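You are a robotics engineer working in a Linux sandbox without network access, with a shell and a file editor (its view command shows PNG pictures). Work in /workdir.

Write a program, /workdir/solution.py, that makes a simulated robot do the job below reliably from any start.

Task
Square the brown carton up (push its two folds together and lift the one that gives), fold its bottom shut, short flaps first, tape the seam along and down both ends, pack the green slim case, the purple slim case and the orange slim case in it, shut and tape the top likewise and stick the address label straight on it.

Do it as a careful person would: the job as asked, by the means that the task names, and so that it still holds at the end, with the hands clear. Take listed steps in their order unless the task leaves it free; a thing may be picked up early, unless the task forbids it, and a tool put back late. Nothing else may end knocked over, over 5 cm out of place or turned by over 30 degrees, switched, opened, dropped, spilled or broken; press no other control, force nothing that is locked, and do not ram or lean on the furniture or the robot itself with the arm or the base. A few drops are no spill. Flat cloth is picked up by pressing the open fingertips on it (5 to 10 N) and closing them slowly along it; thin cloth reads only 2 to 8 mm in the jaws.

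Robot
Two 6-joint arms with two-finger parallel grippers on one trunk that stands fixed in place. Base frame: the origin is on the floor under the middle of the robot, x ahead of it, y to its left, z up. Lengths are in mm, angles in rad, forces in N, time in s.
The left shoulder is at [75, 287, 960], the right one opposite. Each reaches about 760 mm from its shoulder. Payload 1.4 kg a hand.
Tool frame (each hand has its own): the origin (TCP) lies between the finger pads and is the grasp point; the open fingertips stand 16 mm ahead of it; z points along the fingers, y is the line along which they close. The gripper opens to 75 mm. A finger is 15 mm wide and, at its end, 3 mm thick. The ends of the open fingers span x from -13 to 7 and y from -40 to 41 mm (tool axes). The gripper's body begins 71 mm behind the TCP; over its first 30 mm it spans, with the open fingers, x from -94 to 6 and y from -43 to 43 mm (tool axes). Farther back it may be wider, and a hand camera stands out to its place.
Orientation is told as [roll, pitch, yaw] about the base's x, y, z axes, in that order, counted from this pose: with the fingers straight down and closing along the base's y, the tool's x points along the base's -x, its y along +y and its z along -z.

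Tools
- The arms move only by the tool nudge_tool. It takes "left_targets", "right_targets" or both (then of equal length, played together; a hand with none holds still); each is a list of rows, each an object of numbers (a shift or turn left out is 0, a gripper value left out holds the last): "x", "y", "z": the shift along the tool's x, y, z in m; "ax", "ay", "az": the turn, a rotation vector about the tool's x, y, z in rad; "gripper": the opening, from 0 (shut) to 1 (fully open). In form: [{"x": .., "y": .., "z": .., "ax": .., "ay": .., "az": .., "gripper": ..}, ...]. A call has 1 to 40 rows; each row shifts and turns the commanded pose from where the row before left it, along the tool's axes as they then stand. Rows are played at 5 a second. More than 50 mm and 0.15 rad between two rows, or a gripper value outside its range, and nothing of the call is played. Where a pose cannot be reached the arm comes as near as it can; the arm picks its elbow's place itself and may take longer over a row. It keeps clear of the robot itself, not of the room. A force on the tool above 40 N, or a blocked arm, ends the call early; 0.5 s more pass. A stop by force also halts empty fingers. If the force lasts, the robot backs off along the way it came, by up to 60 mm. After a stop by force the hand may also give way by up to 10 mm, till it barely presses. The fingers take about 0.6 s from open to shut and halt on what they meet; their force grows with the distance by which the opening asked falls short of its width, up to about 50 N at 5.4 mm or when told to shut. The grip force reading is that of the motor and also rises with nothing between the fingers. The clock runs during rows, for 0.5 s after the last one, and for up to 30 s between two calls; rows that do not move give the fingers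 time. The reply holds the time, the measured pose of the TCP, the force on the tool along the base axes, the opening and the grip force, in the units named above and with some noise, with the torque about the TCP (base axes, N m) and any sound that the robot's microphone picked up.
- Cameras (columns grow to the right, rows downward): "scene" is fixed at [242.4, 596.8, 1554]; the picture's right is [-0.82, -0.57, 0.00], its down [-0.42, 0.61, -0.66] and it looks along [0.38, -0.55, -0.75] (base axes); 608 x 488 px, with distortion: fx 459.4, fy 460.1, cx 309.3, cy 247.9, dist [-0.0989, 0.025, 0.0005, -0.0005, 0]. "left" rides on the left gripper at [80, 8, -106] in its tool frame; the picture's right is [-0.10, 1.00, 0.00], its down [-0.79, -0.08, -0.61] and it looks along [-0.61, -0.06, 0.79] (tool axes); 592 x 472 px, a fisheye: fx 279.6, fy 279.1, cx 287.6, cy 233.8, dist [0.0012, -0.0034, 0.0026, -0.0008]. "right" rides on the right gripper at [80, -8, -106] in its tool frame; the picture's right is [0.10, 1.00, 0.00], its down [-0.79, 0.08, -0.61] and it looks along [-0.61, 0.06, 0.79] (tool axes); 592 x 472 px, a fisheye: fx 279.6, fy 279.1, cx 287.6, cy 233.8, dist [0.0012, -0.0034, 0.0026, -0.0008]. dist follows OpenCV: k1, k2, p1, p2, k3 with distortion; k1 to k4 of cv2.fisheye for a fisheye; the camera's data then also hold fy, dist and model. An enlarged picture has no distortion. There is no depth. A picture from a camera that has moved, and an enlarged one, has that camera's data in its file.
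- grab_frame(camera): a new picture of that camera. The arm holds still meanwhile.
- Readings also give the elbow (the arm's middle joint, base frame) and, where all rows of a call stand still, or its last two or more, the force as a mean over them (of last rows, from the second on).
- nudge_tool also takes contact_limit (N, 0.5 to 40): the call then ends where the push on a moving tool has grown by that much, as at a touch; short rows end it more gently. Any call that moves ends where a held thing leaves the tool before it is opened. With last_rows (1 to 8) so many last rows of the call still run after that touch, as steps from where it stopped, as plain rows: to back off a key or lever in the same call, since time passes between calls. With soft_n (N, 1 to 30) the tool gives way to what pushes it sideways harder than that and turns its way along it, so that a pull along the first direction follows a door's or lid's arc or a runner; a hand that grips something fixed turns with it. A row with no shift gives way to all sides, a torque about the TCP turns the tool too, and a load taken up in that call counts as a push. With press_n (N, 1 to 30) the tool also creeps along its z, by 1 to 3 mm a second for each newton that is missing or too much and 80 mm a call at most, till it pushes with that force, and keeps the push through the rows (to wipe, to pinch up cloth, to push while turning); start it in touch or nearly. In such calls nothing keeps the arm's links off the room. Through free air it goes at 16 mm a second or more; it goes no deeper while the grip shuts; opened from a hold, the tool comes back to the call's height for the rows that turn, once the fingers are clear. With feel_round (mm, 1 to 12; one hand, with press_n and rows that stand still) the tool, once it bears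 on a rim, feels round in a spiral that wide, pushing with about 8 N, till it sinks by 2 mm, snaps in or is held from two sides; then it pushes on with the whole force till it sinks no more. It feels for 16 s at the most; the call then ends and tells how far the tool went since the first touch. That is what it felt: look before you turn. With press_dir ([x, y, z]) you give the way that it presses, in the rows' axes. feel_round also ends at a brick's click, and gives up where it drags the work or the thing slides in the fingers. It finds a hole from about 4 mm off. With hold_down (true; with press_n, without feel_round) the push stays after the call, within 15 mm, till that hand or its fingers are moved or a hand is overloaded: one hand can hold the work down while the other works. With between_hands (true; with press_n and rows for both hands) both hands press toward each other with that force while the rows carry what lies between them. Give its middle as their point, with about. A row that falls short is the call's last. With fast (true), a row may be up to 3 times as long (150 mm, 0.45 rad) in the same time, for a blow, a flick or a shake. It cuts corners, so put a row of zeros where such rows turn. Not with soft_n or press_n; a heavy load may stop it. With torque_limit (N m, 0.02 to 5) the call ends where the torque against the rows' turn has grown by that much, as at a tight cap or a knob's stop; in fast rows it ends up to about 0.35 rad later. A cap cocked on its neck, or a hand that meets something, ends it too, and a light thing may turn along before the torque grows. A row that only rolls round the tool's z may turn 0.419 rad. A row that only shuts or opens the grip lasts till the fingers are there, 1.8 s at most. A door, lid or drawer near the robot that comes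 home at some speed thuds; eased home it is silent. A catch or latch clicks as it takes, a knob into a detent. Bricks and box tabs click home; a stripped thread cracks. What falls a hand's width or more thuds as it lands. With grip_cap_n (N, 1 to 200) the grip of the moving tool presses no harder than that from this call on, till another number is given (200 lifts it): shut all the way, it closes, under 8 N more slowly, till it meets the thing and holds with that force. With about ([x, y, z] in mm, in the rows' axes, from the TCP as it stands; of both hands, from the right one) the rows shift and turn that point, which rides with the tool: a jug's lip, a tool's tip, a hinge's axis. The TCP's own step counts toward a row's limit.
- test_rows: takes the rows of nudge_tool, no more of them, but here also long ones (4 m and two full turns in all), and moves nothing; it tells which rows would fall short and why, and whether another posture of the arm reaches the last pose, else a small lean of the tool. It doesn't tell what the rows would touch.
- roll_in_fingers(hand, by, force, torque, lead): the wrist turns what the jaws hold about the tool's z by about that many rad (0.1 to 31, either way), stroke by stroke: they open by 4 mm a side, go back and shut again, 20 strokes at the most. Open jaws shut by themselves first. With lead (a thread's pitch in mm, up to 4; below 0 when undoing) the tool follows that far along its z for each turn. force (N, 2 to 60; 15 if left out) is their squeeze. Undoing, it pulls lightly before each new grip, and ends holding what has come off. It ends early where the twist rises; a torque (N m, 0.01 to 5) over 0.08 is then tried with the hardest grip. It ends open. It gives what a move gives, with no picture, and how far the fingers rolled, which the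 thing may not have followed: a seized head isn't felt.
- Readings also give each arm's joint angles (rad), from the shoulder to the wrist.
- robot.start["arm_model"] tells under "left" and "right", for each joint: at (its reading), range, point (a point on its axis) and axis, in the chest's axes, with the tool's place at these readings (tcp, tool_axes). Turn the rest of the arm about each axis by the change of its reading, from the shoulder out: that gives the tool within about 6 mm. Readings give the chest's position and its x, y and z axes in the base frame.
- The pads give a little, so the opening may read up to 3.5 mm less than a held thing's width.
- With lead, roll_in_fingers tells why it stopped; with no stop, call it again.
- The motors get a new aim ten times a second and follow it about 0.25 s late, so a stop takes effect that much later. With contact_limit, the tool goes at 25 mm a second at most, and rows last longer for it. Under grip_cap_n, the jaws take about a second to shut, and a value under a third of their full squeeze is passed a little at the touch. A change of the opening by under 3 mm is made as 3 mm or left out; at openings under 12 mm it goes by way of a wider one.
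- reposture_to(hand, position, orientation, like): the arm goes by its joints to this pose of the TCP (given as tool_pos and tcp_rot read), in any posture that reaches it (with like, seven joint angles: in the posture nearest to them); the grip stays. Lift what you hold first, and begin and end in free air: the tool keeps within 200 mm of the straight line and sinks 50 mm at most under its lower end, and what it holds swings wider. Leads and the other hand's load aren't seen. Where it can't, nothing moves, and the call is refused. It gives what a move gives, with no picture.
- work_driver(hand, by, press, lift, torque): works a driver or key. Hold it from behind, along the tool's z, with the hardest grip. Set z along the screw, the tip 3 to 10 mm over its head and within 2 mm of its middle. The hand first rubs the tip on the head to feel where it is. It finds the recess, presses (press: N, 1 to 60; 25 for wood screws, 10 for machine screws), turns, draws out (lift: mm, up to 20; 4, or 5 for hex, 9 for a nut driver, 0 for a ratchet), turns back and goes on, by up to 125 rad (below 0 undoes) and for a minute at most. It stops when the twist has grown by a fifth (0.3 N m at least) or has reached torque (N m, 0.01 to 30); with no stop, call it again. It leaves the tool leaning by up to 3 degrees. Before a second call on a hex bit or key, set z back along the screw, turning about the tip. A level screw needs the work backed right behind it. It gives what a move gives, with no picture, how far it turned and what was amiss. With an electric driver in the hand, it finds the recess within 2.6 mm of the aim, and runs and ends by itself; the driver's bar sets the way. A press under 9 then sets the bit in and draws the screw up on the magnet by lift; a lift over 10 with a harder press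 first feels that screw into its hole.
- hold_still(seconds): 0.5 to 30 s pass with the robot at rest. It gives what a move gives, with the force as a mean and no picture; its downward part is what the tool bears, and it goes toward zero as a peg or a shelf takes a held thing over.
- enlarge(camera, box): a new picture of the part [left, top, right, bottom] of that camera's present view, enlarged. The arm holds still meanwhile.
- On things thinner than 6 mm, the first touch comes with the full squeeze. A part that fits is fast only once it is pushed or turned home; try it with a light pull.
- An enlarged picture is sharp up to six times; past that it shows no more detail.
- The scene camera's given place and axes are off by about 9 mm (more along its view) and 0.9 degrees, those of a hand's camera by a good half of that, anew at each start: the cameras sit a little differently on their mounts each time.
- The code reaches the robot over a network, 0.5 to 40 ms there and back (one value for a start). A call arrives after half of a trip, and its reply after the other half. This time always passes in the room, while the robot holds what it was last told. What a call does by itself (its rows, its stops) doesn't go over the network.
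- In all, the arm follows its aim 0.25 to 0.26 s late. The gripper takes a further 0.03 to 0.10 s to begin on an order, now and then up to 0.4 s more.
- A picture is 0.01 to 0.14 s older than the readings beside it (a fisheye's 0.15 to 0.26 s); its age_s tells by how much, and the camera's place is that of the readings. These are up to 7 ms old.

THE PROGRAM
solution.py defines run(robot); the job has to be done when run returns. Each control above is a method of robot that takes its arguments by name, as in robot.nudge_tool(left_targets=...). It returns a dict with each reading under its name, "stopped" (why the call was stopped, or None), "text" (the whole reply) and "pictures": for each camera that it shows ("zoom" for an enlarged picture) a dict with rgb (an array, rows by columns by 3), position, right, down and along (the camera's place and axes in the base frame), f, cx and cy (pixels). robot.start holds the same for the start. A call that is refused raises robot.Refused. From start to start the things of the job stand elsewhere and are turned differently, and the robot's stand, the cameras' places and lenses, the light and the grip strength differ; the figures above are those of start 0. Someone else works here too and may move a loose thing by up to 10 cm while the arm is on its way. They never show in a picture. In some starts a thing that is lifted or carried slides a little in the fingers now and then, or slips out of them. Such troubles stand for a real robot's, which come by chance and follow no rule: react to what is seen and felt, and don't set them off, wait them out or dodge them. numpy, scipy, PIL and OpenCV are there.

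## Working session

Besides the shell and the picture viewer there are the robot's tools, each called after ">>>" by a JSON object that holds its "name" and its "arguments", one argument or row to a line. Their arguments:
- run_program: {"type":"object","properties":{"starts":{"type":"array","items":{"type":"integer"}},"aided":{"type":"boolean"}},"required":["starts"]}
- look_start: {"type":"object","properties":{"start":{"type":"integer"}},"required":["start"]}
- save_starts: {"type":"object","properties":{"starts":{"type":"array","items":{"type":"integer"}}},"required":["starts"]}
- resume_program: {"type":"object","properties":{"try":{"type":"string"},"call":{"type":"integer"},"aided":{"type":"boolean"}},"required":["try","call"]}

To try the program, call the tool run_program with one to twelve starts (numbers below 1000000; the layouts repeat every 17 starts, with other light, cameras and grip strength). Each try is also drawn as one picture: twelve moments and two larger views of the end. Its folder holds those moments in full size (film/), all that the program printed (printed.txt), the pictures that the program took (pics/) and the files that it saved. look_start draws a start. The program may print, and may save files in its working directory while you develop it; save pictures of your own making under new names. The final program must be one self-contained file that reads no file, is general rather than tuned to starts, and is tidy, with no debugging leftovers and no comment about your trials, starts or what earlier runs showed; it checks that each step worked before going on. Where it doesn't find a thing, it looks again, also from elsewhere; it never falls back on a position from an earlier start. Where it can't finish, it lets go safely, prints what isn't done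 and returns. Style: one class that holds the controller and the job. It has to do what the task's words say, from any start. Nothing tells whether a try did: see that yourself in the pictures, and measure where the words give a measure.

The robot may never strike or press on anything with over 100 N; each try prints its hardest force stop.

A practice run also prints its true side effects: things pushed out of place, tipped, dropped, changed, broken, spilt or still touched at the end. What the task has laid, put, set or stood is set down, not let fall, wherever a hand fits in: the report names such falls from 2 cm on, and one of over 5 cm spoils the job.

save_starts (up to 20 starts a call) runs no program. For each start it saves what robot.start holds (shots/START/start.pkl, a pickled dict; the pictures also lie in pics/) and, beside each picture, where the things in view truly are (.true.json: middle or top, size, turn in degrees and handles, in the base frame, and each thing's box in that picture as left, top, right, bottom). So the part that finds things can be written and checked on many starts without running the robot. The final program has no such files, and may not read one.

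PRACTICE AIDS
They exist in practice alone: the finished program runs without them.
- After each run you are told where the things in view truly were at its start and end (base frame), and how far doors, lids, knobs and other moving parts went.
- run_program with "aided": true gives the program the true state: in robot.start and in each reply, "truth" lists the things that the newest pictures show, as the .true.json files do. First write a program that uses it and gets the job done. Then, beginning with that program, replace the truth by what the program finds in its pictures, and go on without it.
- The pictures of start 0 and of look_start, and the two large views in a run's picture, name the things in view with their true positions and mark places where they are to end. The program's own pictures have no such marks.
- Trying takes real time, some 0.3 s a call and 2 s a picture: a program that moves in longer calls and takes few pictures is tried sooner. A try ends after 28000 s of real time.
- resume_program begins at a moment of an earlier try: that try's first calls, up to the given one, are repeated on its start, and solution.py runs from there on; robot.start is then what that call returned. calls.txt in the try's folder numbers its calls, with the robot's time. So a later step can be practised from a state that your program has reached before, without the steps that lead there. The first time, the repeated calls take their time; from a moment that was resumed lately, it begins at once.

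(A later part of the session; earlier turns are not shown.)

```bash
cd /workdir; cat src/90_pack.py src/91_label.py; cat dev/h.py
```

```text
    # ---- Turning the carton over and packing it ----

    def turn_over(self):
        """Pinches the long walls under the carton's centre of weight and lifts, so that it swings onto its bottom."""
        pinched = self.pinched
        first = self.come_to(lambda: self.find_carton(SHUT)[[0, 1, 3]], lambda found: pinched(found, -16, 200, 55))
        last = self.packing
        self.together(pinched(first, -16, 102, 30), pinched(first, -16, 102, 10))
        self.settle(*HANDS, within=2.5)
        self.together(pinched(first, -16, 102, 0, 2), pinched(first, -16, 102, 0, 9), step=5)
        self.require(abs(length(self.point('left') - self.point('right')) - 180) < 12, 'the fingertips missed the walls')
        for height in (130, 160, 190):
            self.together(pinched(first, -16, height, 0, 9), step=8, rest=2)
            self.require(length(self.point('left') - self.point('right')) > 168, 'the fingertips slid off the walls')
        self.together(pinched((first + last) / 2, -22, 190, 0, 9), pinched(last, -30, 180, 0, 9), step=8, swing=3, rest=4)
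        self.together(*(pinched(last, along, height, 0, 9) for along, height in ((-30, 135), (-8, 112), (16, 84))), step=6)
        self.together(pinched(last, 16, 86, 0, 1), pinched(last, 16, 95, 35), pinched(last, 0, 210, 60), step=15)
        self.park(*HANDS)
        self.places['carton'] = vec(*last[:2], self.table + 52.3, last[2], 90, 0, 0, 0, 0)

    def tape_is_up(self):
        middle, u, v = self.box()
        top = np.r_[middle[:2], self.table + 189]
        seam = tape_shown([self.look('scene')], top, u, v)[1]
        if len(seam) < 6:
            seam = tape_shown(self.looks_from(LOOKOUTS[2]), top, u, v)[1]
            self.park(*HANDS)
        self.require(len(seam) > 3, 'the top of the carton does not show')
        return np.median(seam) > .35

    def set_upright(self):
        """Turns the carton onto its taped bottom, from whichever side it stands or lies on."""
        if not self.lies_open(90):
            self.places['carton'][[2, 4]] = self.table + 136.5, 0
            self.find_carton(SHUT)
            if self.tape_is_up():
                self.turn_over()
        if self.lies_open(90):
            self.stand_up()
        self.places['carton'][[2, 4]] = self.table + 52.3, 90
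        self.find_carton(OPEN)
        self.require(not self.tape_is_up(), 'the carton did not turn over')

    def on_case(self, place, height=0., grip=None, along=22, least=0):
        """The right hand on a lying case, leaned toward its shoulder no more than it has to be."""
        middle, ahead, _ = axes_of(place)
        middle[2] = self.table + 16 + height
        back = unit((60 - middle[0], -300 - middle[1], 0))
        ahead *= np.sign(ahead @ (.6 * back - Y))
        return self.roomiest('right', [Aim(middle + along * ahead, leaned(ahead, lean * back), TIP, grip=grip)
                                       for lean in range(least, 46, 2)], .05)

    def is_at_hand(self, place):
        """Whether the upright hand reaches a case here, clear of the carton and of the label's feeder."""
        aim = self.on_case(place, 0, 68)
        return aim.R[2, 2] < -cos(7) and self.clearance('right', aim, 'carton', 'address label') > 6

    def draw_case(self, name):
        """Draws a case toward the right shoulder by one fingertip."""

        def on_top(place, height=0.):
            return self.on_case(place, 22 + height, 0, 0, 16)

        place = self.come_to(lambda: self.find(name), lambda found: {'right': on_top(found, 90)})
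        back = vec(60 - place[0], -300 - place[1], 0, 0)
        place = place - 4 * unit(back)
        self.go('right', on_top(place, 12))
        self.settle('right', within=3)
        self.touch({'right': on_top(place, -4)}, -UP, 5)
        self.places[name] = place + unit(back) * np.clip(length(back) - 470, 45, 90)
        goal = on_top(self.places[name], self.point('right')[2] - self.table - 38)
        self.go('right', shifted(goal, force=2 * unit(back)[:3] - 5 * UP), step=8)
        self.lift_off('right', by=100 * UP)
        self.park('right')

    def in_carton(self, aside, height, grip=None):
        """The right hand's fingertips at this height over the table, its body clear of the carton's flaps."""
        middle, u, v = self.box()
        pitch, ahead = (np.interp(height, (70, 120, 170, 220), column) for column in ((-2, 3, 13, 20), (-7, -2, 8, 8)))
        middle[2] = self.table + height
        lean = np.interp(aside, (-36, -10, 10, 38), (12, 0, 0, -7))
        return self.roomiest('right', [Aim(middle + ahead * u + aside * v, leaned(-u, lean * v - (pitch + more) * u), grip=grip)
                                       for more in range(0, 16, 2)], .03)

    def take_case(self, name):
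        for _ in range(4):
            if self.is_at_hand(self.find(name)):
                break
            self.draw_case(name)
        place = self.come_to(lambda: self.find(name), lambda found: {'right': self.on_case(found, 110, 68)})
        self.require(self.is_at_hand(place), f'the {name} lies out of reach')
        self.go('right', self.on_case(place, 35, 68))
        self.settle('right', within=2)
        self.go('right', self.on_case(place, 0, 68), step=12)
        self.settle('right', within=2.5)
        self.require(self.has_arrived('right'), f'the hand did not get down round the {name}')
        self.grip(['right'], 0, 25)
        self.require(33 < self.opening('right') < 58, f'the hand missed the {name}')
        self.held['right'] = name
        self.go('right', self.on_case(place, 30), self.on_case(place, 90), step=15)

    def put_case_back(self, name):
        place = self.places[name]
        self.go('right', self.on_case(place, 120), by_joints=True)
        self.go('right', self.on_case(place, 25), self.on_case(place, -2), step=10)
        self.grip(['right'], 68)
        self.go('right', self.on_case(place, 110))

    def put_case(self, name, aside):
        """Lowers the held case to the carton's floor, or else onto the cases that lie there, and lets it go."""
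        _, u, v = self.box()
        self.go('right', shifted(self.in_carton(0, 255), -200 * v - 40 * u), by_joints=True)
        self.go('right', self.in_carton(0, 255))
        earlier = self.places['carton']
        if (abs(self.find_carton(cameras=('scene', 'left')) - earlier)[:4] < (8, 8, 1, 3)).all():
            self.places['carton'] = earlier
        for heights in (255, 220, 170), (120, 80):
            self.go('right', *(self.in_carton(aside, height) for height in heights), step=15)
            self.settle('right', within=3)
            self.require(self.has_arrived('right', 10), f'the {name} met the carton')
        for nudge in (0, 5, -5, 10, -10, 0):
            self.go('right', self.in_carton(aside + nudge, 62), self.in_carton(aside + nudge, 40), step=6)
            if self.point('right')[2] < self.table + 51:
                self.go('right', self.in_carton(aside + nudge, 21), step=6)
            if self.point('right')[2] < self.table + 38:
                break
        self.require(self.point('right')[2] < self.table + 72, f'the {name} did not go into the carton')
        self.held['right'] = None
        self.aim_here('right')
        self.grip(['right'], self.opening('right') + 11 if len(self.packed) < 2 else max(self.opening('right') + 5, 52))
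        self.leave_carton()
        self.grip(['right'], 0, 25)
        if self.opening('right') > 20:
            self.held['right'] = name
            raise RuntimeError(f'the {name} stuck in the fingers')

    def leave_carton(self):
        """Takes the right hand up out of the carton, if it is in it."""
        along, aside, _ = self.on_carton('right')
        heights = [height for height in (62, 120, 170, 220) if self.table + height > self.point('right')[2]]
        if abs(along) < 100 and abs(aside) < 75 and heights:
            self.go('right', *(self.in_carton(aside, height, None if self.held['right'] or height < 100 else 0)
                               for height in heights), step=14)

    def look_inside(self):
        """Notes which cases lie on the carton's floor, and how far to the left of its middle."""
        self.go('right', self.in_carton(0, 255, 0), by_joints=True)
        self.go('right', self.in_carton(0, 225), rest=2)
        shot, (middle, u, v) = self.look('right'), self.box()
        starts = [np.r_[(middle + 15 * u + aside * v)[:2], self.table + 7, self.places['carton'][3]] for aside in (-55, 0, 55)]
        for name in CASES:
            place, quality = max((fit([shot], THINGS[name][0], case_shape, start, (8, 8, 0, 4), 130) for start in starts),
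                                 key=lambda found: found[1])
            if quality > .4 and (abs((place[:3] - middle) @ np.c_[u, v]) < (70, 85)).all():
                self.packed[name] = (place[:3] - middle) @ v
        return sorted(self.packed.values())

    def spread_cases(self, aside):
        """Goes down beside the packed cases and opens the fingers in the middle, which pushes the cases to the walls."""
        self.go('right', *(self.in_carton(aside, height, 0) for height in (170, 120, 55)))
        self.settle('right', within=2)
        self.go('right', self.in_carton(aside, 19), step=8)
        self.require(self.point('right')[2] < self.table + 34, 'the fingers found no gap between the cases')
        self.go('right', *(self.in_carton(0, 21, opening) for opening in (20, 35, 48, 56)), rest=4)
        self.grip(['right'], 45)
        self.leave_carton()

    def pack(self):
        """Lays a case along each long wall and the third one between them."""
        self.bring(self.packing)
        self.find('address label')
        spreads = 0
        for _ in range(7):
            taken = self.look_inside()
            if len(taken) == 3:
                return self.park('right')
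            if spreads < 2 and len(taken) == 2 and 62 < taken[1] - taken[0] < 111:
                self.spread_cases(np.mean(taken))
                spreads += 1
            elif spreads < 2 and len(taken) == 1 and abs(taken[0]) < 24:
                self.spread_cases(-36 if taken[0] > 0 else 38)
                spreads += 1
            else:
                name = next(name for name in CASES if name not in self.packed)
                self.park('right')
                self.bring(self.packing, 25)
                self.take_case(name)
                self.put_case(name, np.mean(taken) if len(taken) == 2 else -36 if taken and taken[0] > 0 else 38)
        raise RuntimeError('the cases did not all go in')

    # ---- Labelling ----

    @staticmethod
    def pinch(p, ahead, pitch, grip=None):
        """The right hand's fingertips at p, one above the other, pointing ahead and down by `pitch`."""
        z, x = ahead * cos(pitch) - UP * sin(pitch), cross(ahead, UP)
        return Aim(p, np.column_stack([x, cross(z, x), z]), grip=grip)

    def at_feeder(self, back, up, pitch=20, grip=None):
        """The right hand at the end of the label that stands out from its feeder."""
        middle, ahead, _ = axes_of(self.places['address label'])
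        middle[2] = self.table + 75 + up
        return self.pinch(middle - (42 + back) * ahead, ahead, pitch, grip)

    def on_label(self, along, aside, height):
        middle, u, v = self.box()
        return Aim(middle + along * u + (43 + aside) * v + (52.5 + height) * UP, leaned(v, 15 * v - 8 * u), grip=0)

    def take_label(self):
        """Pinches the label's free end and peels it off."""
        self.come_to(lambda: self.find('address label'), lambda _: {'right': self.at_feeder(40, 60, 45, 30)})
        self.go('right', self.at_feeder(35, 8, 25))
        self.settle('right', within=2)
        self.go('right', self.at_feeder(0, 0), step=10)
        self.settle('right', within=2)
        self.grip(['right'], 0)
        self.held['right'] = 'address label'
        self.go('right', *(self.at_feeder(*stage) for stage in ((0, 12), (5, 40, 25), (15, 80, 30), (25, 130, 30))), step=8)

    def put_label_back(self):
        self.go('right', self.at_feeder(0, 130, 30), by_joints=True)
        self.go('right', self.at_feeder(0, 50, 25), self.at_feeder(0, 4), step=8)
        self.grip(['right'], 20)
        self.go('right', self.at_feeder(40, 4), self.at_feeder(40, 130, 45), step=10)

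    def lay_label(self):
        """Sees how the label sits in the fingers, and lays it along the seam on the left flap, far end first."""
        aside = along = twist = 0.

        def over_place(back, height, grip=None):
            middle, u, v = self.box()
            aim = self.pinch(middle - (42 + back) * u + 43 * v + (52.5 + height) * UP, u, 30, grip)
            return aim._replace(R=aim.R @ turn(Y, -twist), at=TIP + (aside, 0, along))

        self.find_carton(SHUT, cameras=('scene', 'left'))
        self.go('right', shifted(over_place(0, 115), -130 * self.box()[2]), over_place(0, 95))
        self.find_carton(cameras=('scene', 'left'))
        p, R = forward('right', self.joints('right'))
        (aside, along, twist), quality = fit([self.look('scene')], 'white', lambda *sits: [held_label(*sits) @ R.T + p],
                                             ZERO, (4, 4, 3), 110)
        if quality < .5:
            self.held['right'] = None
            raise RuntimeError('the label is not in the fingers')
        self.go('right', over_place(-12, 80))
        self.settle('right', within=1.5)
        self.go('right', over_place(-14, 58), over_place(-4, 35), over_place(0, 14), step=8)
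        self.go('left', self.on_label(35, 30, 70), by_joints=True)
        self.touch({'left': self.on_label(35, 0, 10)}, -UP, 6)
        self.go('right', over_place(0, 19, 14), rest=4)
        self.held['right'], self.labelled = None, True
        self.go('right', over_place(15, 16), over_place(40, 16), step=6)
        self.go('right', over_place(50, 60), shifted(over_place(30, 120), -120 * self.box()[2]))
        self.lift_off('left')
        self.park('right')

    def press_label(self):
        """Presses the label down all over, from its middle line outward."""
        self.go('left', self.on_label(35, 0, 60), by_joints=True)
        self.touch({'left': self.on_label(35, 0, 10)}, -UP, 6)
        top = self.on_carton('left')[2]
        self.lift_off('left', by=15 * UP)
        for aside, way in (0, -1), (-26, 1), (26, -1):
            dabs = [self.on_label(way * along, aside, top) for along in (-45, -22, 0, 22, 45)]
            self.go('left', *(shifted(dab, up * UP, force=-force * UP) for dab in dabs
                              for up, force in ((12, 0), (0, 0), (0, 7), (0, 7), (0, 0), (12, 0))), step=12)
        self.retreat('left')
        self.park('left')

    def label_is_on(self):
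        """Looks whether the label lies on the carton's top, in line with its edges."""
        shots, carton, (middle, _, v) = self.looks(), self.places['carton'], self.box()
        place, quality = fit(shots, 'white', label_shape, np.r_[middle + 43 * v - 22.5 * UP, carton[3]], (10, 10, 0, 3), 130)
        carton = self.match(standing_shape, [carton], STANDING_STEPS, [dict(shot, screens=label_shape(*place)) for shot in shots])
        if quality < .6 or carton is None:
            return False
        middle, u, v = axes_of(carton)
        return abs(place[3] - carton[3]) < 8 and (abs((place[:3] - middle) @ np.c_[u, v]) < (56, 54)).all()

    def label(self):
        if not self.labelled:
            self.take_label()
            self.lay_label()
        self.press_label()
        self.require(self.label_is_on(), 'the label does not lie straight on the carton')
"""dev harness: logging, pictures, truth, checkpoints"""
import sys,os,pickle,copy,inspect,time,traceback
sys.path[:0]=['/workdir','/workdir/dev']
_src=''.join(open(f).read() for f in sorted(__import__('glob').glob('/workdir/src/[0-9]*.py')))
open('core_used.py','w').write(_src); sys.path.insert(0,os.getcwd()); sys.dont_write_bytecode=True
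from core_used import *
np.set_printoptions(precision=1,suppress=True,linewidth=200)
def I(v): return str(np.round(np.asarray(v,float)).astype(int).tolist()).replace(' ','')
SKIP=('robot','lf','tf')
class Dev(CartonJob):
    def __init__(s,robot,resume=None):
        s.n=0; s.lf=open('log.txt','w'); s.tf=open('trace.txt','w'); s.truth={}; s.fresh={}
        CartonJob.__init__(s,robot); s.note(robot.start)
        if resume:
            t,c=resume; d=pickle.load(open(f'/workdir/runs/{t}/ck{c}.pk','rb')); s.__dict__.update(d); s.reading.update({k:v for k,v in robot.start.items() if k!='pictures'})
            for f in d.get('extra',{}): pass
    def note(s,r):
        if r.get('truth') is not None:
            s.fresh={t['name']:t for t in r['truth']}; s.truth.update(s.fresh)
    def log(s,*a): print(*a,file=s.lf,flush=True); print('==',*a,file=s.tf,flush=True)
    def ck(s,tag=''):
        pickle.dump({k:v for k,v in s.__dict__.items() if k not in SKIP},open(f'ck{s.n}.pk','wb')); s.log('CK',s.n,tag,'t%.0f'%s.reading['clock'])
    def call(s,control,**k):
        r=CartonJob.call(s,control,**k); s.n+=1; s.note(r)
        for l in r['text'].split('\n'):
            if not l.startswith(('clock','stops so','left_','right_','chest','left joints','right joints')) and l.strip() and control!='grab_frame': (s.log if not l.startswith('heard') else lambda *a:print(*a,file=s.tf))('  #%d>>'%s.n,l[:170])
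        return r
    def where(s):
        return '<'.join(f'{f.function}:{f.lineno}' for f in inspect.stack(0)[2:6] if f.function not in('go','together','move','grip','run','<module>','look','where'))[:60]
    def move(s,left=None,right=None,**k):
        try: CartonJob.move(s,left,right,**k)
        finally:
            for h,w in zip(HANDS,(left,right)):
                if w:
                    a=s.aim[h]; R=forward(h,s.joints(h))[1]
                    print(f"#{s.n} t{s.reading['clock']:.0f} {s.where()} {h[0]} p{I(s.point(h))} e{I(s.point(h)-a.p)} r{I(np.degrees(rotvec(R@a.R.T)))} F{I(s.push(h))} g{s.opening(h):.0f} m{s.slack(h,a):.2f}",file=s.tf,flush=True)
    def look(s,camera,name=None):
        shot=CartonJob.look(s,camera); nm=f'p{s.n:03d}_{name or camera}'
        if not getattr(s,'nopics',0):
            cv2.imwrite(nm+'.png',shot['rgb'][:,:,::-1]); pickle.dump(dict(shot,truth=s.fresh,where=s.where()),open(nm+'.pkl','wb'))
        return shot
    def T(s,name=''): return s.truth[('brown carton '+name).strip()]
    def flaps(s,end='bottom'): return ' '.join('%s%.0f'%(n[0],s.truth.get(f'brown carton {n} {end} flap',{'now':-99})['now']) for n in('left','right','front','back'))+' sq%.0f'%s.T('left wall')['now']
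    def spot(s,name,shots,near=None):
        p=CartonJob.spot(s,name,shots,near); tn={'flat carton':'brown carton','tape gun':'red tape gun'}.get(name,name.replace(' case',' slim case')); t=s.truth.get(tn); o=''
        if t and p is not None:
            c=vec(*t['centre']); yaw=t['yaw']
            if name=='flat carton': c=c+turn(UP,yaw)@vec(85,0,0)
            if name=='tape gun': c=c+turn(UP,yaw)@vec(-91,-16,0)
            if name in('flat carton','address label'): yaw+=90
            o='d'+I([*(p[:2]-c[:2]),(p[3]-yaw+90)%180-90])
        print('spot',name,None if p is None else I(p),o,'q%.2f'%QL[-1],file=s.tf if p is not None else s.lf,flush=True); return p
    def match(s,shape,g,*a,**k):
        p=CartonJob.match(s,shape,g,*a,**k); print('follow#%d'%s.n,shape.__name__,None if p is None else I(p),'q',np.round(QL[-len(g):],2).tolist(),'l',np.round(LL[-len(g):],2).tolist(),s.tru(),file=s.tf if p is not None or 'lies_open' in s.where() else s.lf,flush=True); return p
    def tru(s):
        try:
            f,k,l,r=(vec(*s.T(n)['centre']) for n in('','back wall','left wall','right wall')); c=(f+k+l+r)/4; v=f-k; v*=np.sign(v[1])
            return 'TRUE '+I([*c,heading(v)-90])+' B '+s.flaps()+' T '+s.flaps('top')[:-5]
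        except KeyError: return 'TRUE ?'
import core_used as _C
QL=[0];LL=[0]; _fit,_lo=_C.fit,_C.leftover
def _f(*a,**k):
    r=_fit(*a,**k); QL.append(float(r[1])); return r
def _l(*a,**k):
    r=_lo(*a,**k); LL.append(float(r)); return r
_C.fit,_C.leftover=_f,_l
def steps(s,*names):
    for n in names:
        getattr(s,n)(); s.ck(n+' '+s.tru())
def go(robot,fn,resume=None,cls=Dev):
    s=cls(robot,resume)
    try: fn(s)
    except Exception as e: s.log('EXC',repr(e),[f'{f.name}:{f.lineno}' for f in traceback.extract_tb(e.__traceback__)[1:]]); print('EXC',repr(e)[:150])
def auto(robot,plan,redo=0,cls=Dev):
    """plan: list of step names or callables; a resumed run goes on after the step of its checkpoint"""
    import glob
    res=None
    if robot.start['clock']>1:
        c=[]
        for f in sorted(glob.glob('/workdir/runs/*/ck*.pk'))[::-1][:400]:
            try: d=pickle.load(open(f,'rb')); r=d['reading']
            except Exception: continue
            c.append((abs(r['clock']-robot.start['clock'])/10+sum(length(vec(*r[h+'_tool_pos'])-robot.start[h+'_tool_pos']) for h in HANDS),len(c),f,d['n']))
        e,_,f,n=min(c); res=f.split('/')[-2],n
    def main(s):
        if res: s.log('resumed',res,'%.2f'%e)
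        k=plan.count(0)
        for i,st in list(enumerate(plan))[k:]:
            s.nopics=st=='calibrate'
            if isinstance(st,str): n,*a=st.split(':'); getattr(s,n)(*a)
            else: st(s)
            s.stage=i+1; s.ck((st if isinstance(st,str) else st.__name__)+' '+s.tru())
    go(robot,main,res,cls)
def _fo(s,hand,flap,a,b,_f=CartonJob.fold_on):
    try: _f(s,hand,flap,a,b)
    finally:
        if s.truth: s.note(s.call('grab_frame',camera='scene')); print('   ',flap,b,'tw',s.twists[flap],s.tru(),file=s.tf)
Dev.fold_on=_fo
def _ro(s,aim,n,f,_f=CartonJob.roll):
    k=len(s.sounds); r=_f(s,aim,n,f); c,u,v=s.box(); B=np.c_[u,v,UP]
    snd=[x[7:] for x in s.sounds[k:]]
    print('    roll',I((s.point('left')-c-52.5*UP)@B),I(s.push('left')@B),I((s.point('right')-c-52.5*UP)@B),snd,troller(s) if s.truth and DEEP[0] and (n[2]<.5 or s.on_carton('left')[0]>80) else '',file=s.tf); return r
DEEP=[0]
def troller(s):
    s.note(s.call('grab_frame',camera='scene')); t=s.fresh.get('red tape gun')
    if not t or 'centre' not in t: return '?'
    try:
        z=forward('left',s.joints('left'))[1][:,2]; a=unit(vec(*t['centre'])-t['handles'][0]); b=unit(cross(z,a)); x=a*cos(9.7)+b*sin(9.7); y=cross(z,x); p=vec(*t['centre'])+141.5*x+50.5*y
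        f,k,l,r=(vec(*s.T(n)['centre']) for n in('','back wall','left wall','right wall')); c=(f+k+l+r)/4; v=unit(f-k); v*=np.sign(v[1]); u=unit(l-r); u*=np.sign(u[0]); w=cross(u,v)
        return 'T'+I((p-c-52.5*w)@np.c_[u,v,w])+' tilt%.0f'%np.degrees(u[2])
    except Exception as e: return repr(e)
Dev.roll=_ro
def inhand(s):
    if not s.truth: return
    s.looks(('scene','left')); t=s.fresh.get('red tape gun')
    if t:
        p,R=forward('left',s.joints('left')); s.log('gun centre',I((vec(*t['centre'])-p)@R),'(45,-16,0) handle',[I((vec(*h)-p)@R) for h in t.get('handles',[])],'(-46,0,0) w',s.opening('left'))
def unfold(s,shot,name):
    m,u,v=s.box(); top=m+52.5*UP; o=[]
    for c,a,hl in((top-113.5*u-50*UP,UP,50),(top,u,114),(top+113.5*u-50*UP,-UP,50)):
        g=plane(c,a,v,hl,88,1); o.append(np.dstack([sample(shot,shot['rgb'][:,:,k].astype(np.float32),g) for k in(2,1,0)]))
    cv2.imwrite(name+'.png',np.hstack(o).astype(np.uint8))
def chk(s):
    s.find_carton((90,90,90,90)); m,u,v=s.box(); top=m+52.5*UP
    unfold(s,s.look('scene'),'u0')
    a=Aim(top+135*u+100*v+20*UP,leaned(u+.5*v,10*v)); s.go('left',shifted(a,60*UP),by_joints=True); s.go('left',a,rest=2); unfold(s,s.look('left'),'u1'); s.retreat('left'); s.park('left')
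    a=Aim(top-125*u-100*v+20*UP,leaned(-u-.5*v,-10*v)); s.go('right',shifted(a,60*UP),by_joints=True); s.go('right',a,rest=2); unfold(s,s.look('right'),'u2'); s.retreat('right'); s.park('right')

def _cg(s,_f=CartonJob.check_gun):
    try: _f(s)
    finally: print('    gun',np.round(s.roller_at-ROLLER,1),'q%.2f'%QL[-1],file=s.tf)
Dev.check_gun=_cg

def _w(name,ck=True):
    f=getattr(Dev,name)
    def g(s,*a,**k):
        s.nopics=name=='calibrate'
        try: r=f(s,*a,**k)
        except RuntimeError as e:
            if not getattr(e,'seen',0): e.seen=1; s.log('ERR #%d'%s.n,e,[f'{x.name}:{x.lineno}' for x in traceback.extract_tb(e.__traceback__)[1:] if x.name not in('g','require')],s.tru())
            raise
        if ck: s.ck(name+('' if r is None else '='+str(r))+' '+s.tru())
        else: print('--',name,r,file=s.tf)
        return r
    setattr(Dev,name,g)
for _n in 'calibrate set_up seal set_upright pack label let_go'.split(): _w(_n)
for _n in 'take_stock drag_flat square stand_up carry shove draw_case slide_gun fold_short_flaps hold_seam tape_near_end tape_seam tape_far_end lay_gun_down check_tape turn_over look_inside take_case put_case take_label lay_label label_is_on tape_is_up'.split(): _w(_n,False)
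def full(robot,first=0,pre=None,last=99):
    """the whole job, or from step `first` of a resumed run"""
    def job(s):
        if pre: pre(s)
        st=s.steps(); s.steps=lambda:dict(list(st.items())[first:last]); 
        try: s.run()
        finally: del s.steps
    auto(robot,[job] if not first else [0,job])
SKIP=SKIP+('steps',)
```

```bash
cd /workdir; cat src/1_vision.py src/2_shapes.py; cat dev/tp.py; cat dev/S; cat dev/fd.py | head -60
```

```text
# Joint angles (degrees) from which the cameras are calibrated; the first is the resting place.
SURVEY = {
    'left': [(-55, -38, 128, 62, 78, -60), (38, 31, 63, 74, 137, -82), (66, 38, 102, 63, 160, -56),
             (-11, -34, 149, -18, 90, -53), (48, 6, 161, -60, 143, -48), (56, 40, 61, 77, 158, 80),
             (39, 40, 46, 73, 130, 79), (44, 17, 76, 79, 105, 95), (43, 13, 65, 71, 91, 46),
             (-41, 1, 161, -31, 24, 109), (-18, 15, 161, -63, 59, 57), (12, -37, 153, -32, 71, 101),
             (-24, 24, 47, 79, 57, -25)],
    'right': [(0, -25, 116, 66, 75, 0), (52, 46, 61, 57, 149, -70), (66, 32, 49, 78, 160, -20),
              (43, -26, 107, 42, 94, -68), (3, -26, 104, 50, 55, -87), (59, 27, 145, -78, 142, -88),
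              (46, 34, 137, -66, 103, -76), (-10, -37, 149, -3, 61, -32), (48, 16, 135, -63, 77, 82),
              (-12, -1, 115, 70, 17, 72), (40, 30, 54, 73, 75, 92), (60, 14, 85, 60, 112, 107),
              (55, 57, 43, 59, 148, 44)]}
# Further postures from which either hand looks for what did not show.
LOOKOUTS = (-25, -38, 128, 62, 78, -30), (5, 5, 95, 62, 85, 0), (35, 0, 95, 70, 105, 40)
# Likely size of each camera's errors: six joint offsets, shift and twist of the mount, focal length.
SPREAD = np.array([[.03] * 6 + [4.] * 3 + [.006] * 3 + [.005]] * 2 + [[0.] * 6 + [7.] * 3 + [.01] * 3 + [.005]])


def pixels(shot, local):
    """Pixels of points given in the camera's axes."""
    off_axis = np.hypot(local[..., 0], local[..., 1]) + 1e-9
    k = shot['dist']
    if shot['model'] == 'fisheye':
        angle = np.arctan2(off_axis, local[..., 2])
        radius = angle * np.polyval([*k[::-1], 1], np.minimum(angle, 1.4) ** 2)
    else:
        radius = off_axis / np.maximum(local[..., 2], .01 * off_axis)
        radius = radius * np.polyval([k[1], k[0], 1], np.minimum(radius, 1.2) ** 2)
    scale = vec(shot['f'], shot['fy']) / (1 + shot['stretch'])
    return local[..., :2] * (radius / off_axis)[..., None] * scale + (shot['cx'], shot['cy'])


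def project(shot, points):
    return pixels(shot, (np.asarray(points, float) - shot['place']) @ shot['axes'])


def rays(shot, where):
    """Unit rays in the camera's axes through these pixels."""
    K = np.array([[shot['f'], 0, shot['cx']], [0, shot['fy'], shot['cy']], [0, 0, 1]])
    undistort = cv2.fisheye.undistortPoints if shot['model'] == 'fisheye' else cv2.undistortPoints
    flat = undistort(np.asarray(where, float).reshape(-1, 1, 2), K, np.array(shot['dist'], float))[:, 0]
    along = np.column_stack([flat, np.ones(len(flat))])
    return along / np.linalg.norm(along, axis=1, keepdims=True)


def block(xs, ys, zs):
    return np.array([(x, y, z) for x in xs for y in ys for z in zs], float)


def rod(a, b, radius):
    side = unit(cross(b - a, vec(.3, .5, .8)))
    ring = [radius * (side * cos(t) + cross(unit(b - a), side) * sin(t)) for t in range(0, 360, 45)]
    return np.array([a + (b - a) * t + r for t in np.linspace(0, 1, 4) for r in ring])


def robot_parts(hand, q, opening):
    """Point clouds of the arm's convex parts: fingers, rail and motor first."""
    places, axes, p, R = chain(hand, q)
    profile = ((16, -5, 2), (-12, -31, 7), (-33, -50, 16), (-51, -95, 24), (-70, -95, 26))
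    parts = [np.vstack([block((x, 7), (s * opening / 2, s * (opening / 2 + thick)), (z,)) for z, x, thick in pair])
             for s in (1, -1) for pair in zip(profile, profile[1:])]
    parts += [block((-97, -45, 7), (-44, 0, 44), (-68, -92)), rod(vec(-46, 0, -90), vec(-46, 0, -200), 34),
              rod(vec(-20, 8 * SIDE[hand], -126), vec(105, 8 * SIDE[hand], -126), 22)]
    links = [rod(places[i] - 30 * unit(places[i + 1] - places[i]), places[i + 1] + 30 * unit(places[i + 1] - places[i]), 52)
             for i in (1, 2, 3)]
    bend = places[2] + turn(axes[2], -45) @ (places[3] - places[2]) * .3
    links.append(np.vstack([rod(places[2], bend, 55), rod(bend, places[3], 45)]))
    return [part @ R.T + p for part in parts] + links


def hidden(shot, margin):
    """Where the arms, or the screens named in the picture, hide the room."""
    mask = np.zeros(shot['rgb'].shape[:2], np.uint8)
    parts = [part for hand, (q, opening) in shot['arms'].items()
             for part in robot_parts(hand, q, opening)[:9 if hand == shot['camera'] else None]]
    for part in parts + shot.get('screens', []):
        local = (part - shot['place']) @ shot['axes']
        local = local[local[:, 2] > .1 * np.linalg.norm(local, axis=1)]
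        if len(local) > 2:
            cv2.fillConvexPoly(mask, cv2.convexHull(pixels(shot, local).astype(np.int32)), 1)
    return cv2.dilate(mask, np.ones((2 * margin + 1,) * 2, np.uint8)) > 0


def features(shot):
    """Rays and descriptors of the picture's landmarks."""
    grey = cv2.resize(cv2.cvtColor(shot['rgb'], cv2.COLOR_RGB2GRAY), None, fx=2, fy=2, interpolation=cv2.INTER_CUBIC)
    free = cv2.resize((~hidden(shot, 20)).astype(np.uint8), None, fx=2, fy=2, interpolation=cv2.INTER_NEAREST)
    points, looks = cv2.SIFT_create(1500, contrastThreshold=.02, enable_precise_upscale=True).detectAndCompute(grey, free)
    if len(points) < 2:
        return np.tile(UP, (2, 1)), np.zeros((2, 128), np.float32)
    return rays(shot, np.array([point.pt for point in points]) / 2 - .25), np.sqrt(looks / looks.sum(1, keepdims=True))


def matches(a, b):
    """Index pairs of the landmarks that two pictures share."""
    alike = a['looks'] @ b['looks'].T
    j = alike.argmax(1)
    second, first = np.partition(alike, -2, 1)[:, -2:].T
    i = np.flatnonzero((alike.argmax(0)[j] == np.arange(len(j))) & (1 - first < .6 * (1 - second)))
    A, B = a['rays'][i], b['rays'][j[i]]
    skew = np.cross(A @ a['axes'].T, B @ b['axes'].T) @ unit(a['place'] - b['place'] + 1e-6)
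    keep = (A[:, 2] > .3) & (B[:, 2] > .3) & (abs(skew) < .15)
    if keep.sum() < 15:
        return []
    i, A, B = i[keep], A[keep], B[keep]
    agree = cv2.findEssentialMat(A[:, :2] / A[:, 2:], B[:, :2] / B[:, 2:], np.eye(3), cv2.RANSAC, .999, .004)[1]
    return [] if agree is None or agree.sum() < 14 else [(k, j[k]) for k in i[agree.ravel() > 0]]


def sightings(shots):
    """Picture number, landmark number and ray for each sighting of a landmark seen at least three times."""
    leader, groups = {}, {}

    def root(key):
        while leader.setdefault(key, key) != key:
            key = leader[key]
        return key

    shots = [dict(shot, **dict(zip(('rays', 'looks'), features(shot)))) for shot in shots]
    for a in range(len(shots)):
        for b in range(a):
            for i, j in matches(shots[a], shots[b]):
                leader[root((a, i))] = root((b, j))
    for key in list(leader):
        groups.setdefault(root(key), []).append(key)
    tracks = [[key for key in group if sum(key[0] == other[0] for other in group) == 1] for group in groups.values()]
    tracks = [t for t in tracks if len(t) >= 3 and np.ptp([shots[a]['place'] for a, _ in t], axis=0).max() > 60]
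    if len(tracks) < 40:
        raise RuntimeError('too few landmarks to calibrate the cameras')
    seen = [(a, n, shots[a]['rays'][i]) for n, track in enumerate(tracks) for a, i in track]
    return [np.array(column) for column in zip(*seen)]


def ray_misses(origins, directions, landmark, weights):
    """Each ray's angular miss of the point nearest to all rays of its landmark."""
    across = (np.eye(3) - directions[:, :, None] * directions[:, None]) * weights[:, None, None]
    terms = np.concatenate([across, across @ origins[:, :, None]], 2)
    sums = np.add.reduceat(terms, np.flatnonzero(np.diff(landmark, prepend=-1)))
    points = np.linalg.solve(sums[:, :, :3] + 1e-9 * np.eye(3), sums[:, :, 3:])[landmark, :, 0] - origins
    return points / np.linalg.norm(points, axis=1, keepdims=True) - directions


def ramp(values, zero, one):
    return np.clip((values - zero) / (one - zero), 0, 1)


def table_colour(shot):
    """The commonest colourless shade on the table in this picture."""
    where = project(shot, block(np.arange(360, 640, 8), np.arange(-380, 580, 8), (TABLE,))).round().astype(int)
    where = where[((where >= 0) & (where < shot['rgb'].shape[1::-1])).all(1)]
    where = where[~hidden(shot, 5)[where[:, 1], where[:, 0]]]
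    colours = np.log(cv2.blur(shot['rgb'], (3, 3))[where[:, 1], where[:, 0]] + 3.)
    colours = colours[colours[:, 1] > np.percentile(colours[:, 1], 80) - .45]
    warmth = colours[:, 0] - colours[:, 2]
    return np.median(colours[warmth < np.percentile(warmth, 15) + .12], 0)


def likeness(shot, kind):
    """Per pixel: 1 where it has the colour of `kind`, -1 where it has not, 0 where the picture cannot tell."""
    raw = cv2.GaussianBlur(shot['rgb'].astype(np.float32), (0, 0), .8)
    red, green, blue = np.moveaxis(np.log(raw + 3) - shot['table'], 2, 0)
    a, b = red - green, green - blue
    lit = ramp(np.maximum(red, green), -1.5, -1.1)
    if kind == 'card':
        match = (2 * ramp(b, .07, .23) * ramp(a, -.05, .05) - 1) * ramp(a, .6, .5) * lit
    elif kind == 'red':
        match = 2 * ramp(a - b, .2, .45) * ramp(a, .25, .45) * ramp(b, -.25, -.15) * lit - 1
    elif kind == 'orange':
        match = 2 * ramp(a, .3, .5) * ramp(a - .6 * b, .1, .25) * ramp(b, .15, .3) - 1
    elif kind == 'green':
        match = 2 * ramp(a, -.08, -.22) * ramp(green, -.1, -.3) - 1
    elif kind == 'purple':
        match = 2 * ramp(b, -.1, -.3) * ramp(a, 0, .08) - 1
    elif kind == 'dark':
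        match = ramp(np.maximum(red, green), -.15, -.4)
    else:
        white = ramp(blue, .12, .32) * ramp(abs(b), .25, .15)
        match = 2 * cv2.morphologyEx(white, cv2.MORPH_CLOSE, np.ones((7, 7))) - 1
    return (match * ~hidden(shot, 3) * (raw.max(2) > 6)).astype(np.float32)


def sample(shot, image, points):
    """The image's values at a grid of points in the room; 0 outside the picture."""
    ahead = (points - shot['place']) @ shot['axes'][:, 2] > .3 * np.linalg.norm(points - shot['place'], axis=-1)
    return cv2.remap(image, project(shot, points).astype(np.float32), None, cv2.INTER_LINEAR) * ahead.astype(np.float32)


def plane(centre, u, v, half_u, half_v, step):
    a, b = np.meshgrid(np.arange(-half_u, half_u + 1, step), np.arange(-half_v, half_v + 1, step))
    return centre + a[..., None] * u + b[..., None] * v


def sweep(shots, kind, size, centre, reach):
    """Middle and heading of the level rectangle near `centre` that best shows the colour, with none of it around.

    What is white has to be framed by the dark feeder as well.
    """
    maps = [likeness(shot, kind) for shot in shots]
    frames = [(kind == 'white') * likeness(shot, 'dark') / 2 - np.maximum(image, 0) for shot, image in zip(shots, maps)]
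    inner, outer = (tuple(side // 4 + rim | 1 for side in size) for rim in (0, 10))
    best = []
    for angle in range(-90, 90, 6):
        grid = plane(centre, *turn(UP, angle)[:, :2].T, reach, reach, 4)
        votes, frame = (sum(sample(shot, image, grid) for shot, image in zip(shots, images)) for images in (maps, frames))
        within, around = (cv2.boxFilter(frame, -1, box, normalize=False) for box in (inner, outer))
        score = cv2.blur(votes, inner) + (around - within) / (np.prod(outer) - np.prod(inner))
        score[(grid[..., 0] < 190) & (abs(grid[..., 1]) < 480)] = -9
        best.append((score.max(), *grid.reshape(-1, 3)[score.argmax()], angle))
    return np.array(max(best)[1:])


def window(shot, kind, centre, radius):
    """The colour's likeness as a lens without distortion would see it round `centre`, and that lens."""
    ahead = unit(centre - shot['place'])
    right = unit(cross(shot['axes'][:, 1], ahead))
    axes = np.column_stack([right, cross(ahead, right), ahead])
    distance = max(length(centre - shot['place']), .7 * radius)
    grid = plane(shot['place'] + distance * ahead, right, axes[:, 1], radius, radius, radius / 200)[:401, :401]
    return sample(shot, likeness(shot, kind), grid), shot['place'], axes, 200 * distance / radius


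def outline(view, parts):
    image, place, axes, focal = view
    mask = np.zeros(image.shape, np.uint8)
    for part in parts:
        local = (part - place) @ axes
        corners = 200 + focal * local[:, :2] / np.maximum(local[:, 2:], 20)
        cv2.fillConvexPoly(mask, cv2.convexHull((16 * corners).astype(np.int32)), 1, cv2.LINE_8, 4)
    return mask


def fit(shots, kind, shape, start, steps, radius):
    """The values near `start` for which the convex parts of shape(*values) best cover the colour in all pictures.

    Also gives the share of the shape that shows the colour, from -1 to 1, in the pictures that see it.
    """
    views = [window(shot, kind, np.vstack(shape(*start)).mean(0), radius) for shot in shots]

    def score(values):
        parts = shape(*values)
        return sum(np.vdot(view[0], outline(view, parts)) for view in views)

    values, best = np.array(start, float), score(start)
    for scale in .5 ** np.arange(6):
        for _ in range(12):
            before = values
            for step in np.diag(steps)[np.nonzero(steps)] * scale:
                for trial in (values + step, values - step):
                    if (found := score(trial)) > best + 30 * scale:
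                        values, best = trial, found
                        break
            if values is before:
                break
    masks = [outline(view, shape(*values)) for view in views]
    seen = sum(np.vdot(abs(view[0]), mask) for view, mask in zip(views, masks))
    return values, best / max(seen, .25 * max(mask.sum() for mask in masks), 1)


def lying(points, x, y, z, angle):
    """Points of a thing's own frame, for that thing at this place and heading."""
    return points @ turn(UP, angle).T + vec(x, y, z)


def axes_of(place):
    """A thing's origin, and the level directions along and across its heading."""
    return vec(*place[:3]), *turn(UP, place[3])[:, :2].T


def disc(x, y, radius, zs):
    return np.array([(x + radius * cos(t), y + radius * sin(t), z) for t in range(0, 360, 20) for z in zs])


def carton_panels(centre, u, v, w, upper=(0, 0, 0, 0), lower=(0, 0, 0, 0)):
    """Walls and flaps of the carton, whose axis is w; the flaps' angles are those at +u, -u, +v and -v."""
    panels = []
    walls = ((u, 113, v, 88, 47), (-u, 113, v, 88, 47), (v, 88, u, 113, 50.5), (-v, 88, u, 113, 50.5))
    for (out, away, along, half, high), *angles in zip(walls, upper, lower):
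        edge = centre + out * away + np.outer((-1, 1), along) * half
        hinge = centre + out * away + np.outer((-1, 1), along) * (half - 9)
        panels.append(np.vstack([edge + w * high, edge - w * high]))
        for end, angle in zip((w, -w), angles):
            panels.append(np.vstack([hinge + end * high, hinge + end * (high + 86 * cos(angle)) - out * 86 * sin(angle)]))
    return panels


def flat_shape(*place):
    return [lying(block((-135.5, 135.5), (-194, 194), (1, 10)), *place)]


def tube_shape(x, y, z, angle, lower, lean, left, right):
    """The carton lying on a short wall, open toward the robot, its long walls leaning to the left by `lean`."""
    foot, ahead, v = axes_of((x, y, z, angle))
    u = UP * cos(lean) + v * sin(lean)
    return carton_panels(foot + 113 * u, u, v, -ahead, (0, 0, left, right), (lower,) * 4)


def standing_shape(x, y, z, angle, lower, *upper):
    """The carton with its axis upright, z being the height of its walls' middle."""
    middle, u, v = axes_of((x, y, z, angle))
    return carton_panels(middle, u, v, UP, upper, (lower,) * 4)


def case_shape(*place):
    halves = (77, 18, 11), (69, 26, 11), (69, 18, 19), (73.5, 22.5, 15.5)
    return [lying(np.vstack([block((-a, a), (-b, b), (19 - c, 19 + c)) for a, b, c in halves]), *place)]


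def gun_shape(*place):
    """The tape gun's red parts, handle and hub; its origin is under the handle's middle and it heads for its roller."""
    return [lying(block((-62, 62), (-11, 11), (17, 41)), *place), lying(disc(126, 25, 37, (55, 57)), *place)]


def label_shape(*place):
    return [lying(block((-57, 57), (-38, 38), (75,)), *place)]


def held_label(aside, along, twist):
    """The label as it droops from the fingers, in the tool's frame."""
    return block((-38, 38), (0,), (-15, 99)) @ (turn(Y, twist) @ turn(X, -9)).T + TIP + (aside, 0, along)


# Colour, shape, size and height of the patch to search for, and the radius that holds the thing.
THINGS = {'flat carton': ('card', flat_shape, (271, 386), 8, 280), 'tape gun': ('red', gun_shape, (124, 24), 35, 190),
          'address label': ('white', label_shape, (114, 76), 75, 110),
          **{colour + ' case': (colour, case_shape, (150, 50), 25, 130) for colour in ('green', 'purple', 'orange')}}
CASES = ('green case', 'purple case', 'orange case')
# The corners of the boxes that hold each thing, in its own frame.
BOXES = {'carton': [((-114, -89, -137), (114, 89, 137))], 'address label': [((-57, -60, 0), (86, 60, 80))],
         'tape gun': [((-62, -12, 0), (70, 12, 42)), ((70, -50, 0), (245, 80, 58))],
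         **dict.fromkeys(CASES, [((-77, -26, 0), (77, 26, 38))])}
OPEN, SHUT = (0, 0, 0, 0), (90, 90, 90, 90)
TUBE_STEPS, STANDING_STEPS = (30, 30, 0, 5, 0, 5, 5, 5), (20, 20, 0, 4, 0, 0, 0, 4, 4)


def leftover(shots, kind, parts, radius):
    """How much of the colour shows just outside these parts, as a share of what shows inside."""
    outside = inside = 0
    for shot in shots:
        view = window(shot, kind, np.vstack(parts).mean(0), radius)
        mask = outline(view, parts)
        rim = cv2.dilate(mask, np.ones((41, 41))) - cv2.dilate(mask, np.ones((7, 7)))
        outside += (view[0][rim > 0] > .5).sum()
        inside += (view[0][mask > 0] > .5).sum()
    return outside / max(inside, 1)


def tape_shown(shots, top, u, v):
    """For the near end, the seam and the far end: how much warmer in colour than the card beside it each seen bit is."""
    faces = (-u, -UP, (12, 26, 40)), (UP, u, range(-100, 101, 20)), (u, -UP, (12, 26, 40))
    shown = [{} for _ in faces]
    for shot in shots:
        colour = np.log(cv2.blur(shot['rgb'], (3, 3)) + np.float32(3)) - np.float32(shot['table'])
        warmth = colour[..., 0] - colour[..., 2]
        carton = np.float32(~hidden(shot, 3) & (warmth > .15))
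        for bits, (out, along, places) in zip(shown, faces):
            for place in places:
                centre = top + 113.5 * u * (out @ u) + along * place
                grids = [plane(centre + aside * v, along, v, 3, 10, 2) for aside in (0, 48, -48)]
                middle, *sides = (np.median(sample(shot, warmth, grid)) if sample(shot, carton, grid).mean() > .8 else None
                                  for grid in grids)
                sides = [side for side in sides if side is not None]
                if sides and middle is not None and unit(shot['place'] - centre) @ out > .2:
                    bits[place] = max(bits.get(place, -1), middle - np.mean(sides))
    return [np.array(list(bits.values())) for bits in shown]


# How the fingers' sloping edge meets each flap as it folds: the flap's angle, the offset along its hinge, the edge's
# rise, swing and roll, the flap's distance from the fingertips, and the downward force.
FOLDS = {'far': ((0, -10, 11, 15, 10, 34, 9), (12, -10, 11, 15, 10, 32, 9), (45, -10, 11, 15, 10, 26, 7),
                 (75, -10, 14, 15, 10, 22, 5), (90, -10, 32, 13, 9, 22, 5), (120, -10, 47, 9, 6, 22, 5)),
         'near': ((0, -12, 12, 18, -18, 34, 9), (12, -12, 12, 18, -18, 32, 9), (45, -12, 13, 18, -18, 26, 7),
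                  (70, -12, 17, 18, -18, 22, 5), (85, -12, 22, 18, -18, 22, 6), (110, -12, 22, 18, -18, 22, 10)),
         'left': ((0, 0, 13, 0, 18, 32, 11), (12, 0, 13, 0, 18, 32, 11), (30, 5, 13, 0, 15, 30, 9),
                  (50, 10, 13, 0, 12, 28, 9), (90, 20, 13, 0, 7, 24, 12)),
         'right': ((0, 60, -14, 0, 14, 22, 8), (20, 60, -14, 0, 14, 22, 9), (40, 60, -6, 0, 12, 22, 9),
                   (90, 40, 14, 0, 8, 18, 6))}
SKID, HEEL = unit((-45, 0, -49)), vec(-5, 0, 16)
# The tape gun in the left hand: its roller, its hub and its outline.
ROLLER, HUB = vec(186.5, 34.5, 0), disc(80, -25, 37, (-31,))
HELD_GUN = block((-108, 16), (-11, 11), (-16, 8)), np.vstack([disc(80, -25, 56, (-33, 25)), disc(186, 30, 16, (-33, 25))])
# The weight of each held thing, and its centre in the tool's frame.
WEIGHTS = {'tape gun': (3.7, vec(75, -15, 0)), **dict.fromkeys(CASES, (.6, vec(-22, 0, 12)))}
import sys,glob,pickle,re
sys.path.insert(0,'/workdir')
from core import *
np.set_printoptions(precision=2,suppress=True,linewidth=220)
def checks(d):
    place=None; out=[]
    for l in open(d+'/trace.txt'):
        m=re.match(r'follow#(\d+) standing_shape \[(.*?)\]',l)
        if m: place=vec(*m[2].split(',')); n=int(m[1])
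        if l.startswith('-- check_tape'):
            fs=[f for f in glob.glob(d+'/p*.pkl') if n<int(f.split('/p')[-1].split('_')[0])<n+22]
            fs=sorted(fs,key=lambda f:int(f.split('/p')[-1].split('_')[0]))[:3]
            out.append((n,place,[pickle.load(open(f,'rb')) for f in fs],l.split()[-1]))
    return out
def unfold(shot,top,u,v):
    o=[]
    for c,a,hl in((top-113.5*u-50*UP,UP,50),(top,u,114),(top+113.5*u-50*UP,-UP,50)):
        g=plane(c,a,v,hl,75,1); o.append(np.dstack([sample(shot,shot['rgb'][:,:,k].astype(np.float32),g) for k in(2,1,0)]))
    return np.hstack(o).astype(np.uint8)
if __name__=='__main__':
    rows=[]
    for a in sys.argv[1:]:
        d,*sel=a.split(':')
        for i,(n,place,shots,res) in enumerate(checks('/workdir/runs/'+d)):
            if sel and str(i) not in sel[0]: continue
            m,u,v=axes_of(place); top=m+52.5*UP
            print(d,i,n,res,*tape_shown(shots,top,u,v))
            rows.append(np.hstack([unfold(s,top,u,v) for s in shots]))
    cv2.imwrite('/workdir/dev/a.png',np.vstack(rows))
#!/bin/bash
# short summary of the newest run (or run $1)
cd /workdir/runs; n=${1:-$(ls | cut -c1-3 | sort -u | tail -1)}; for d in ${n}_*; do echo "--- $d"; sed 's/  */ /g' $d/log.txt | grep -v "^CK.*\(let_go\|calibrate\)" | sed -E "s/ B l.*//; s/, approached as far as the arm can//; s/, .(move|go|together|_ro|_cg|_fo|<genexpr>|<lambda>):[0-9]*.//g; s/\(1 is at the shoulder\)//; s/; the commanded pose is now the measured one//; s/_shape//; s/'//g" | cut -c1-170 | awk '/^CK/{printf "%s ", $2":"$3; c=1; next} {if(c)print ""; c=0; print} END{print ""}' | head -${2:-14}; done
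"""whole job, dry, with true places: prints aims with little slack and near misses of things"""
from fake import *
import json,collections
def places(k):
    T={t['name']:t for f in('scene','left','right') for t in json.load(open(f'/workdir/shots/{k}/pics/000_{f}.true.json'))['things']}; P={}
    for name in THINGS:
        t=T.get({'flat carton':'brown carton','tape gun':'red tape gun'}.get(name,name.replace(' case',' slim case')))
        if not t: P[name]=vec(*GUN[k][:2],740,GUN[k][2]); continue
        c=vec(*t['centre']); yaw=t['yaw']
        if name=='flat carton': c=c+turn(UP,yaw)@vec(85,0,0)
        if name=='tape gun': c=c+turn(UP,yaw)@vec(-91,-16,0)
        if name in('flat carton','address label'): yaw+=90
        P[name]=vec(*c[:2],740,yaw)
    return P
GUN=collections.defaultdict(lambda:(450,430,15))
try: GUN.update(pickle.load(open('/workdir/dev/guns.pk','rb')))
except FileNotFoundError: pass
class F(Dev):
    def looks(s,*a): return []
    def follow(s,shape,g,*a,**k): return vec(*g[0])
    def match(s,*a): return None
    def find(s,name,*a,**k): return s.places[name]
    def calibrate(s): s.park(*HANDS)
    def settle(s,*a,**k): pass
    def require(s,*a): pass
    def check_gun(s): pass
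    def push(s,h): return vec(.1,.1,.1)
    def lag_for(s,*a): return np.zeros(6)
    def command_for(s,h,q,aim):
        s.wanted[h]=q; m=s.slack(h,Aim(*forward(h,q),ZERO)); w=s.spot_()
        e=length(forward(h,q)[0]+forward(h,q)[1]@aim.at-aim.p) if not s.bj else 0
        s.cnt+=1
        if m<-.005 or e>3: s.bad[w,h[0],'slack']=min(s.bad.get((w,h[0],'slack'),9),round(m*200-e))
        if s.cnt%2:
          a=Aim(*forward(h,q),ZERO,grip=s.opening(h))
          for n in('address label','tape gun')+CASES:
            if n in s.packed or (n[-4:] in w.replace('take_case','case').replace('draw_case','case')) or (n=='tape gun' and (s.held['left'] or 'gun' in w)) or s.held['right']==n or (n[0]=='a' and 'label' in w): continue
            if length(a.p-s.places[n][:3])>330: continue
            c=s.clearance(h,a,n)
            if c<3: s.bad[w,h[0],n[:3]]=min(s.bad.get((w,h[0],n[:3]),9),round(c))
          if s.bj and 'carton' in s.places and s.cnt>3:
            pl=s.places['carton']; pts=[np.vstack([(p+p[:,None]).reshape(-1,3)/2 for p in robot_parts(h,q,s.opening(h))+([g@a.R.T+a.p for g in HELD_GUN] if h=='left' and s.held[h] else [])+([block((-99,55),(-26,26),(-6,32))@a.R.T+a.p] if s.held[h] in CASES else [])])][0]
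            L=(pts-pl[:3])@turn(UP,pl[3]); c=np.maximum(vec(-114,-89,-137)-L,L-vec(114,89,55 if min(pl[7:])>70 else 137 if min(pl[5:7])<40 or min(pl[7:])<20 else 110)).max(1).min()
            if c<15: s.bad[w,h[0],'BOX']=min(s.bad.get((w,h[0],'BOX'),99),round(c))
        return np.clip(q-flex(h,q,np.zeros(6)),LOW+.003,HIGH-.003)
    def spot_(s):
        f=sys._getframe(2)
        while f.f_code.co_name in('park','leg','move','go','together','grip','touch','come_to','lift_off','roll','_ro','lay','<genexpr>','grip_flaps'): f=f.f_back
        return f'{f.f_code.co_name}:{f.f_lineno}'
    def move(s,*a,**k): s.bj=k.get('by_joints'); CartonJob.move(s,*a,**k)
    def touch(s,aims,way,force,search=24):
        def d(a): return 7 if not way[2] else a.p[2]-(s.box()[0][2]+52.5) if 'carton' in s.places and a.p[2]>820 and a.at[0]<99 else 0
        s.move(**{h:shifted(a,way*d(a)) for h,a in aims.items()})
    def lay(s,n,f,*st):
        for x in st: s.roll(s.roller(*x),n,f)
    def roll(s,aim,n,f): s.move(aim); return True
    def find_carton(s,*flaps,**k):
        if len(flaps)>2: flaps=[OPEN]
        return Dev.find_carton(s,*flaps,**k)
    def check_tape(s):
```

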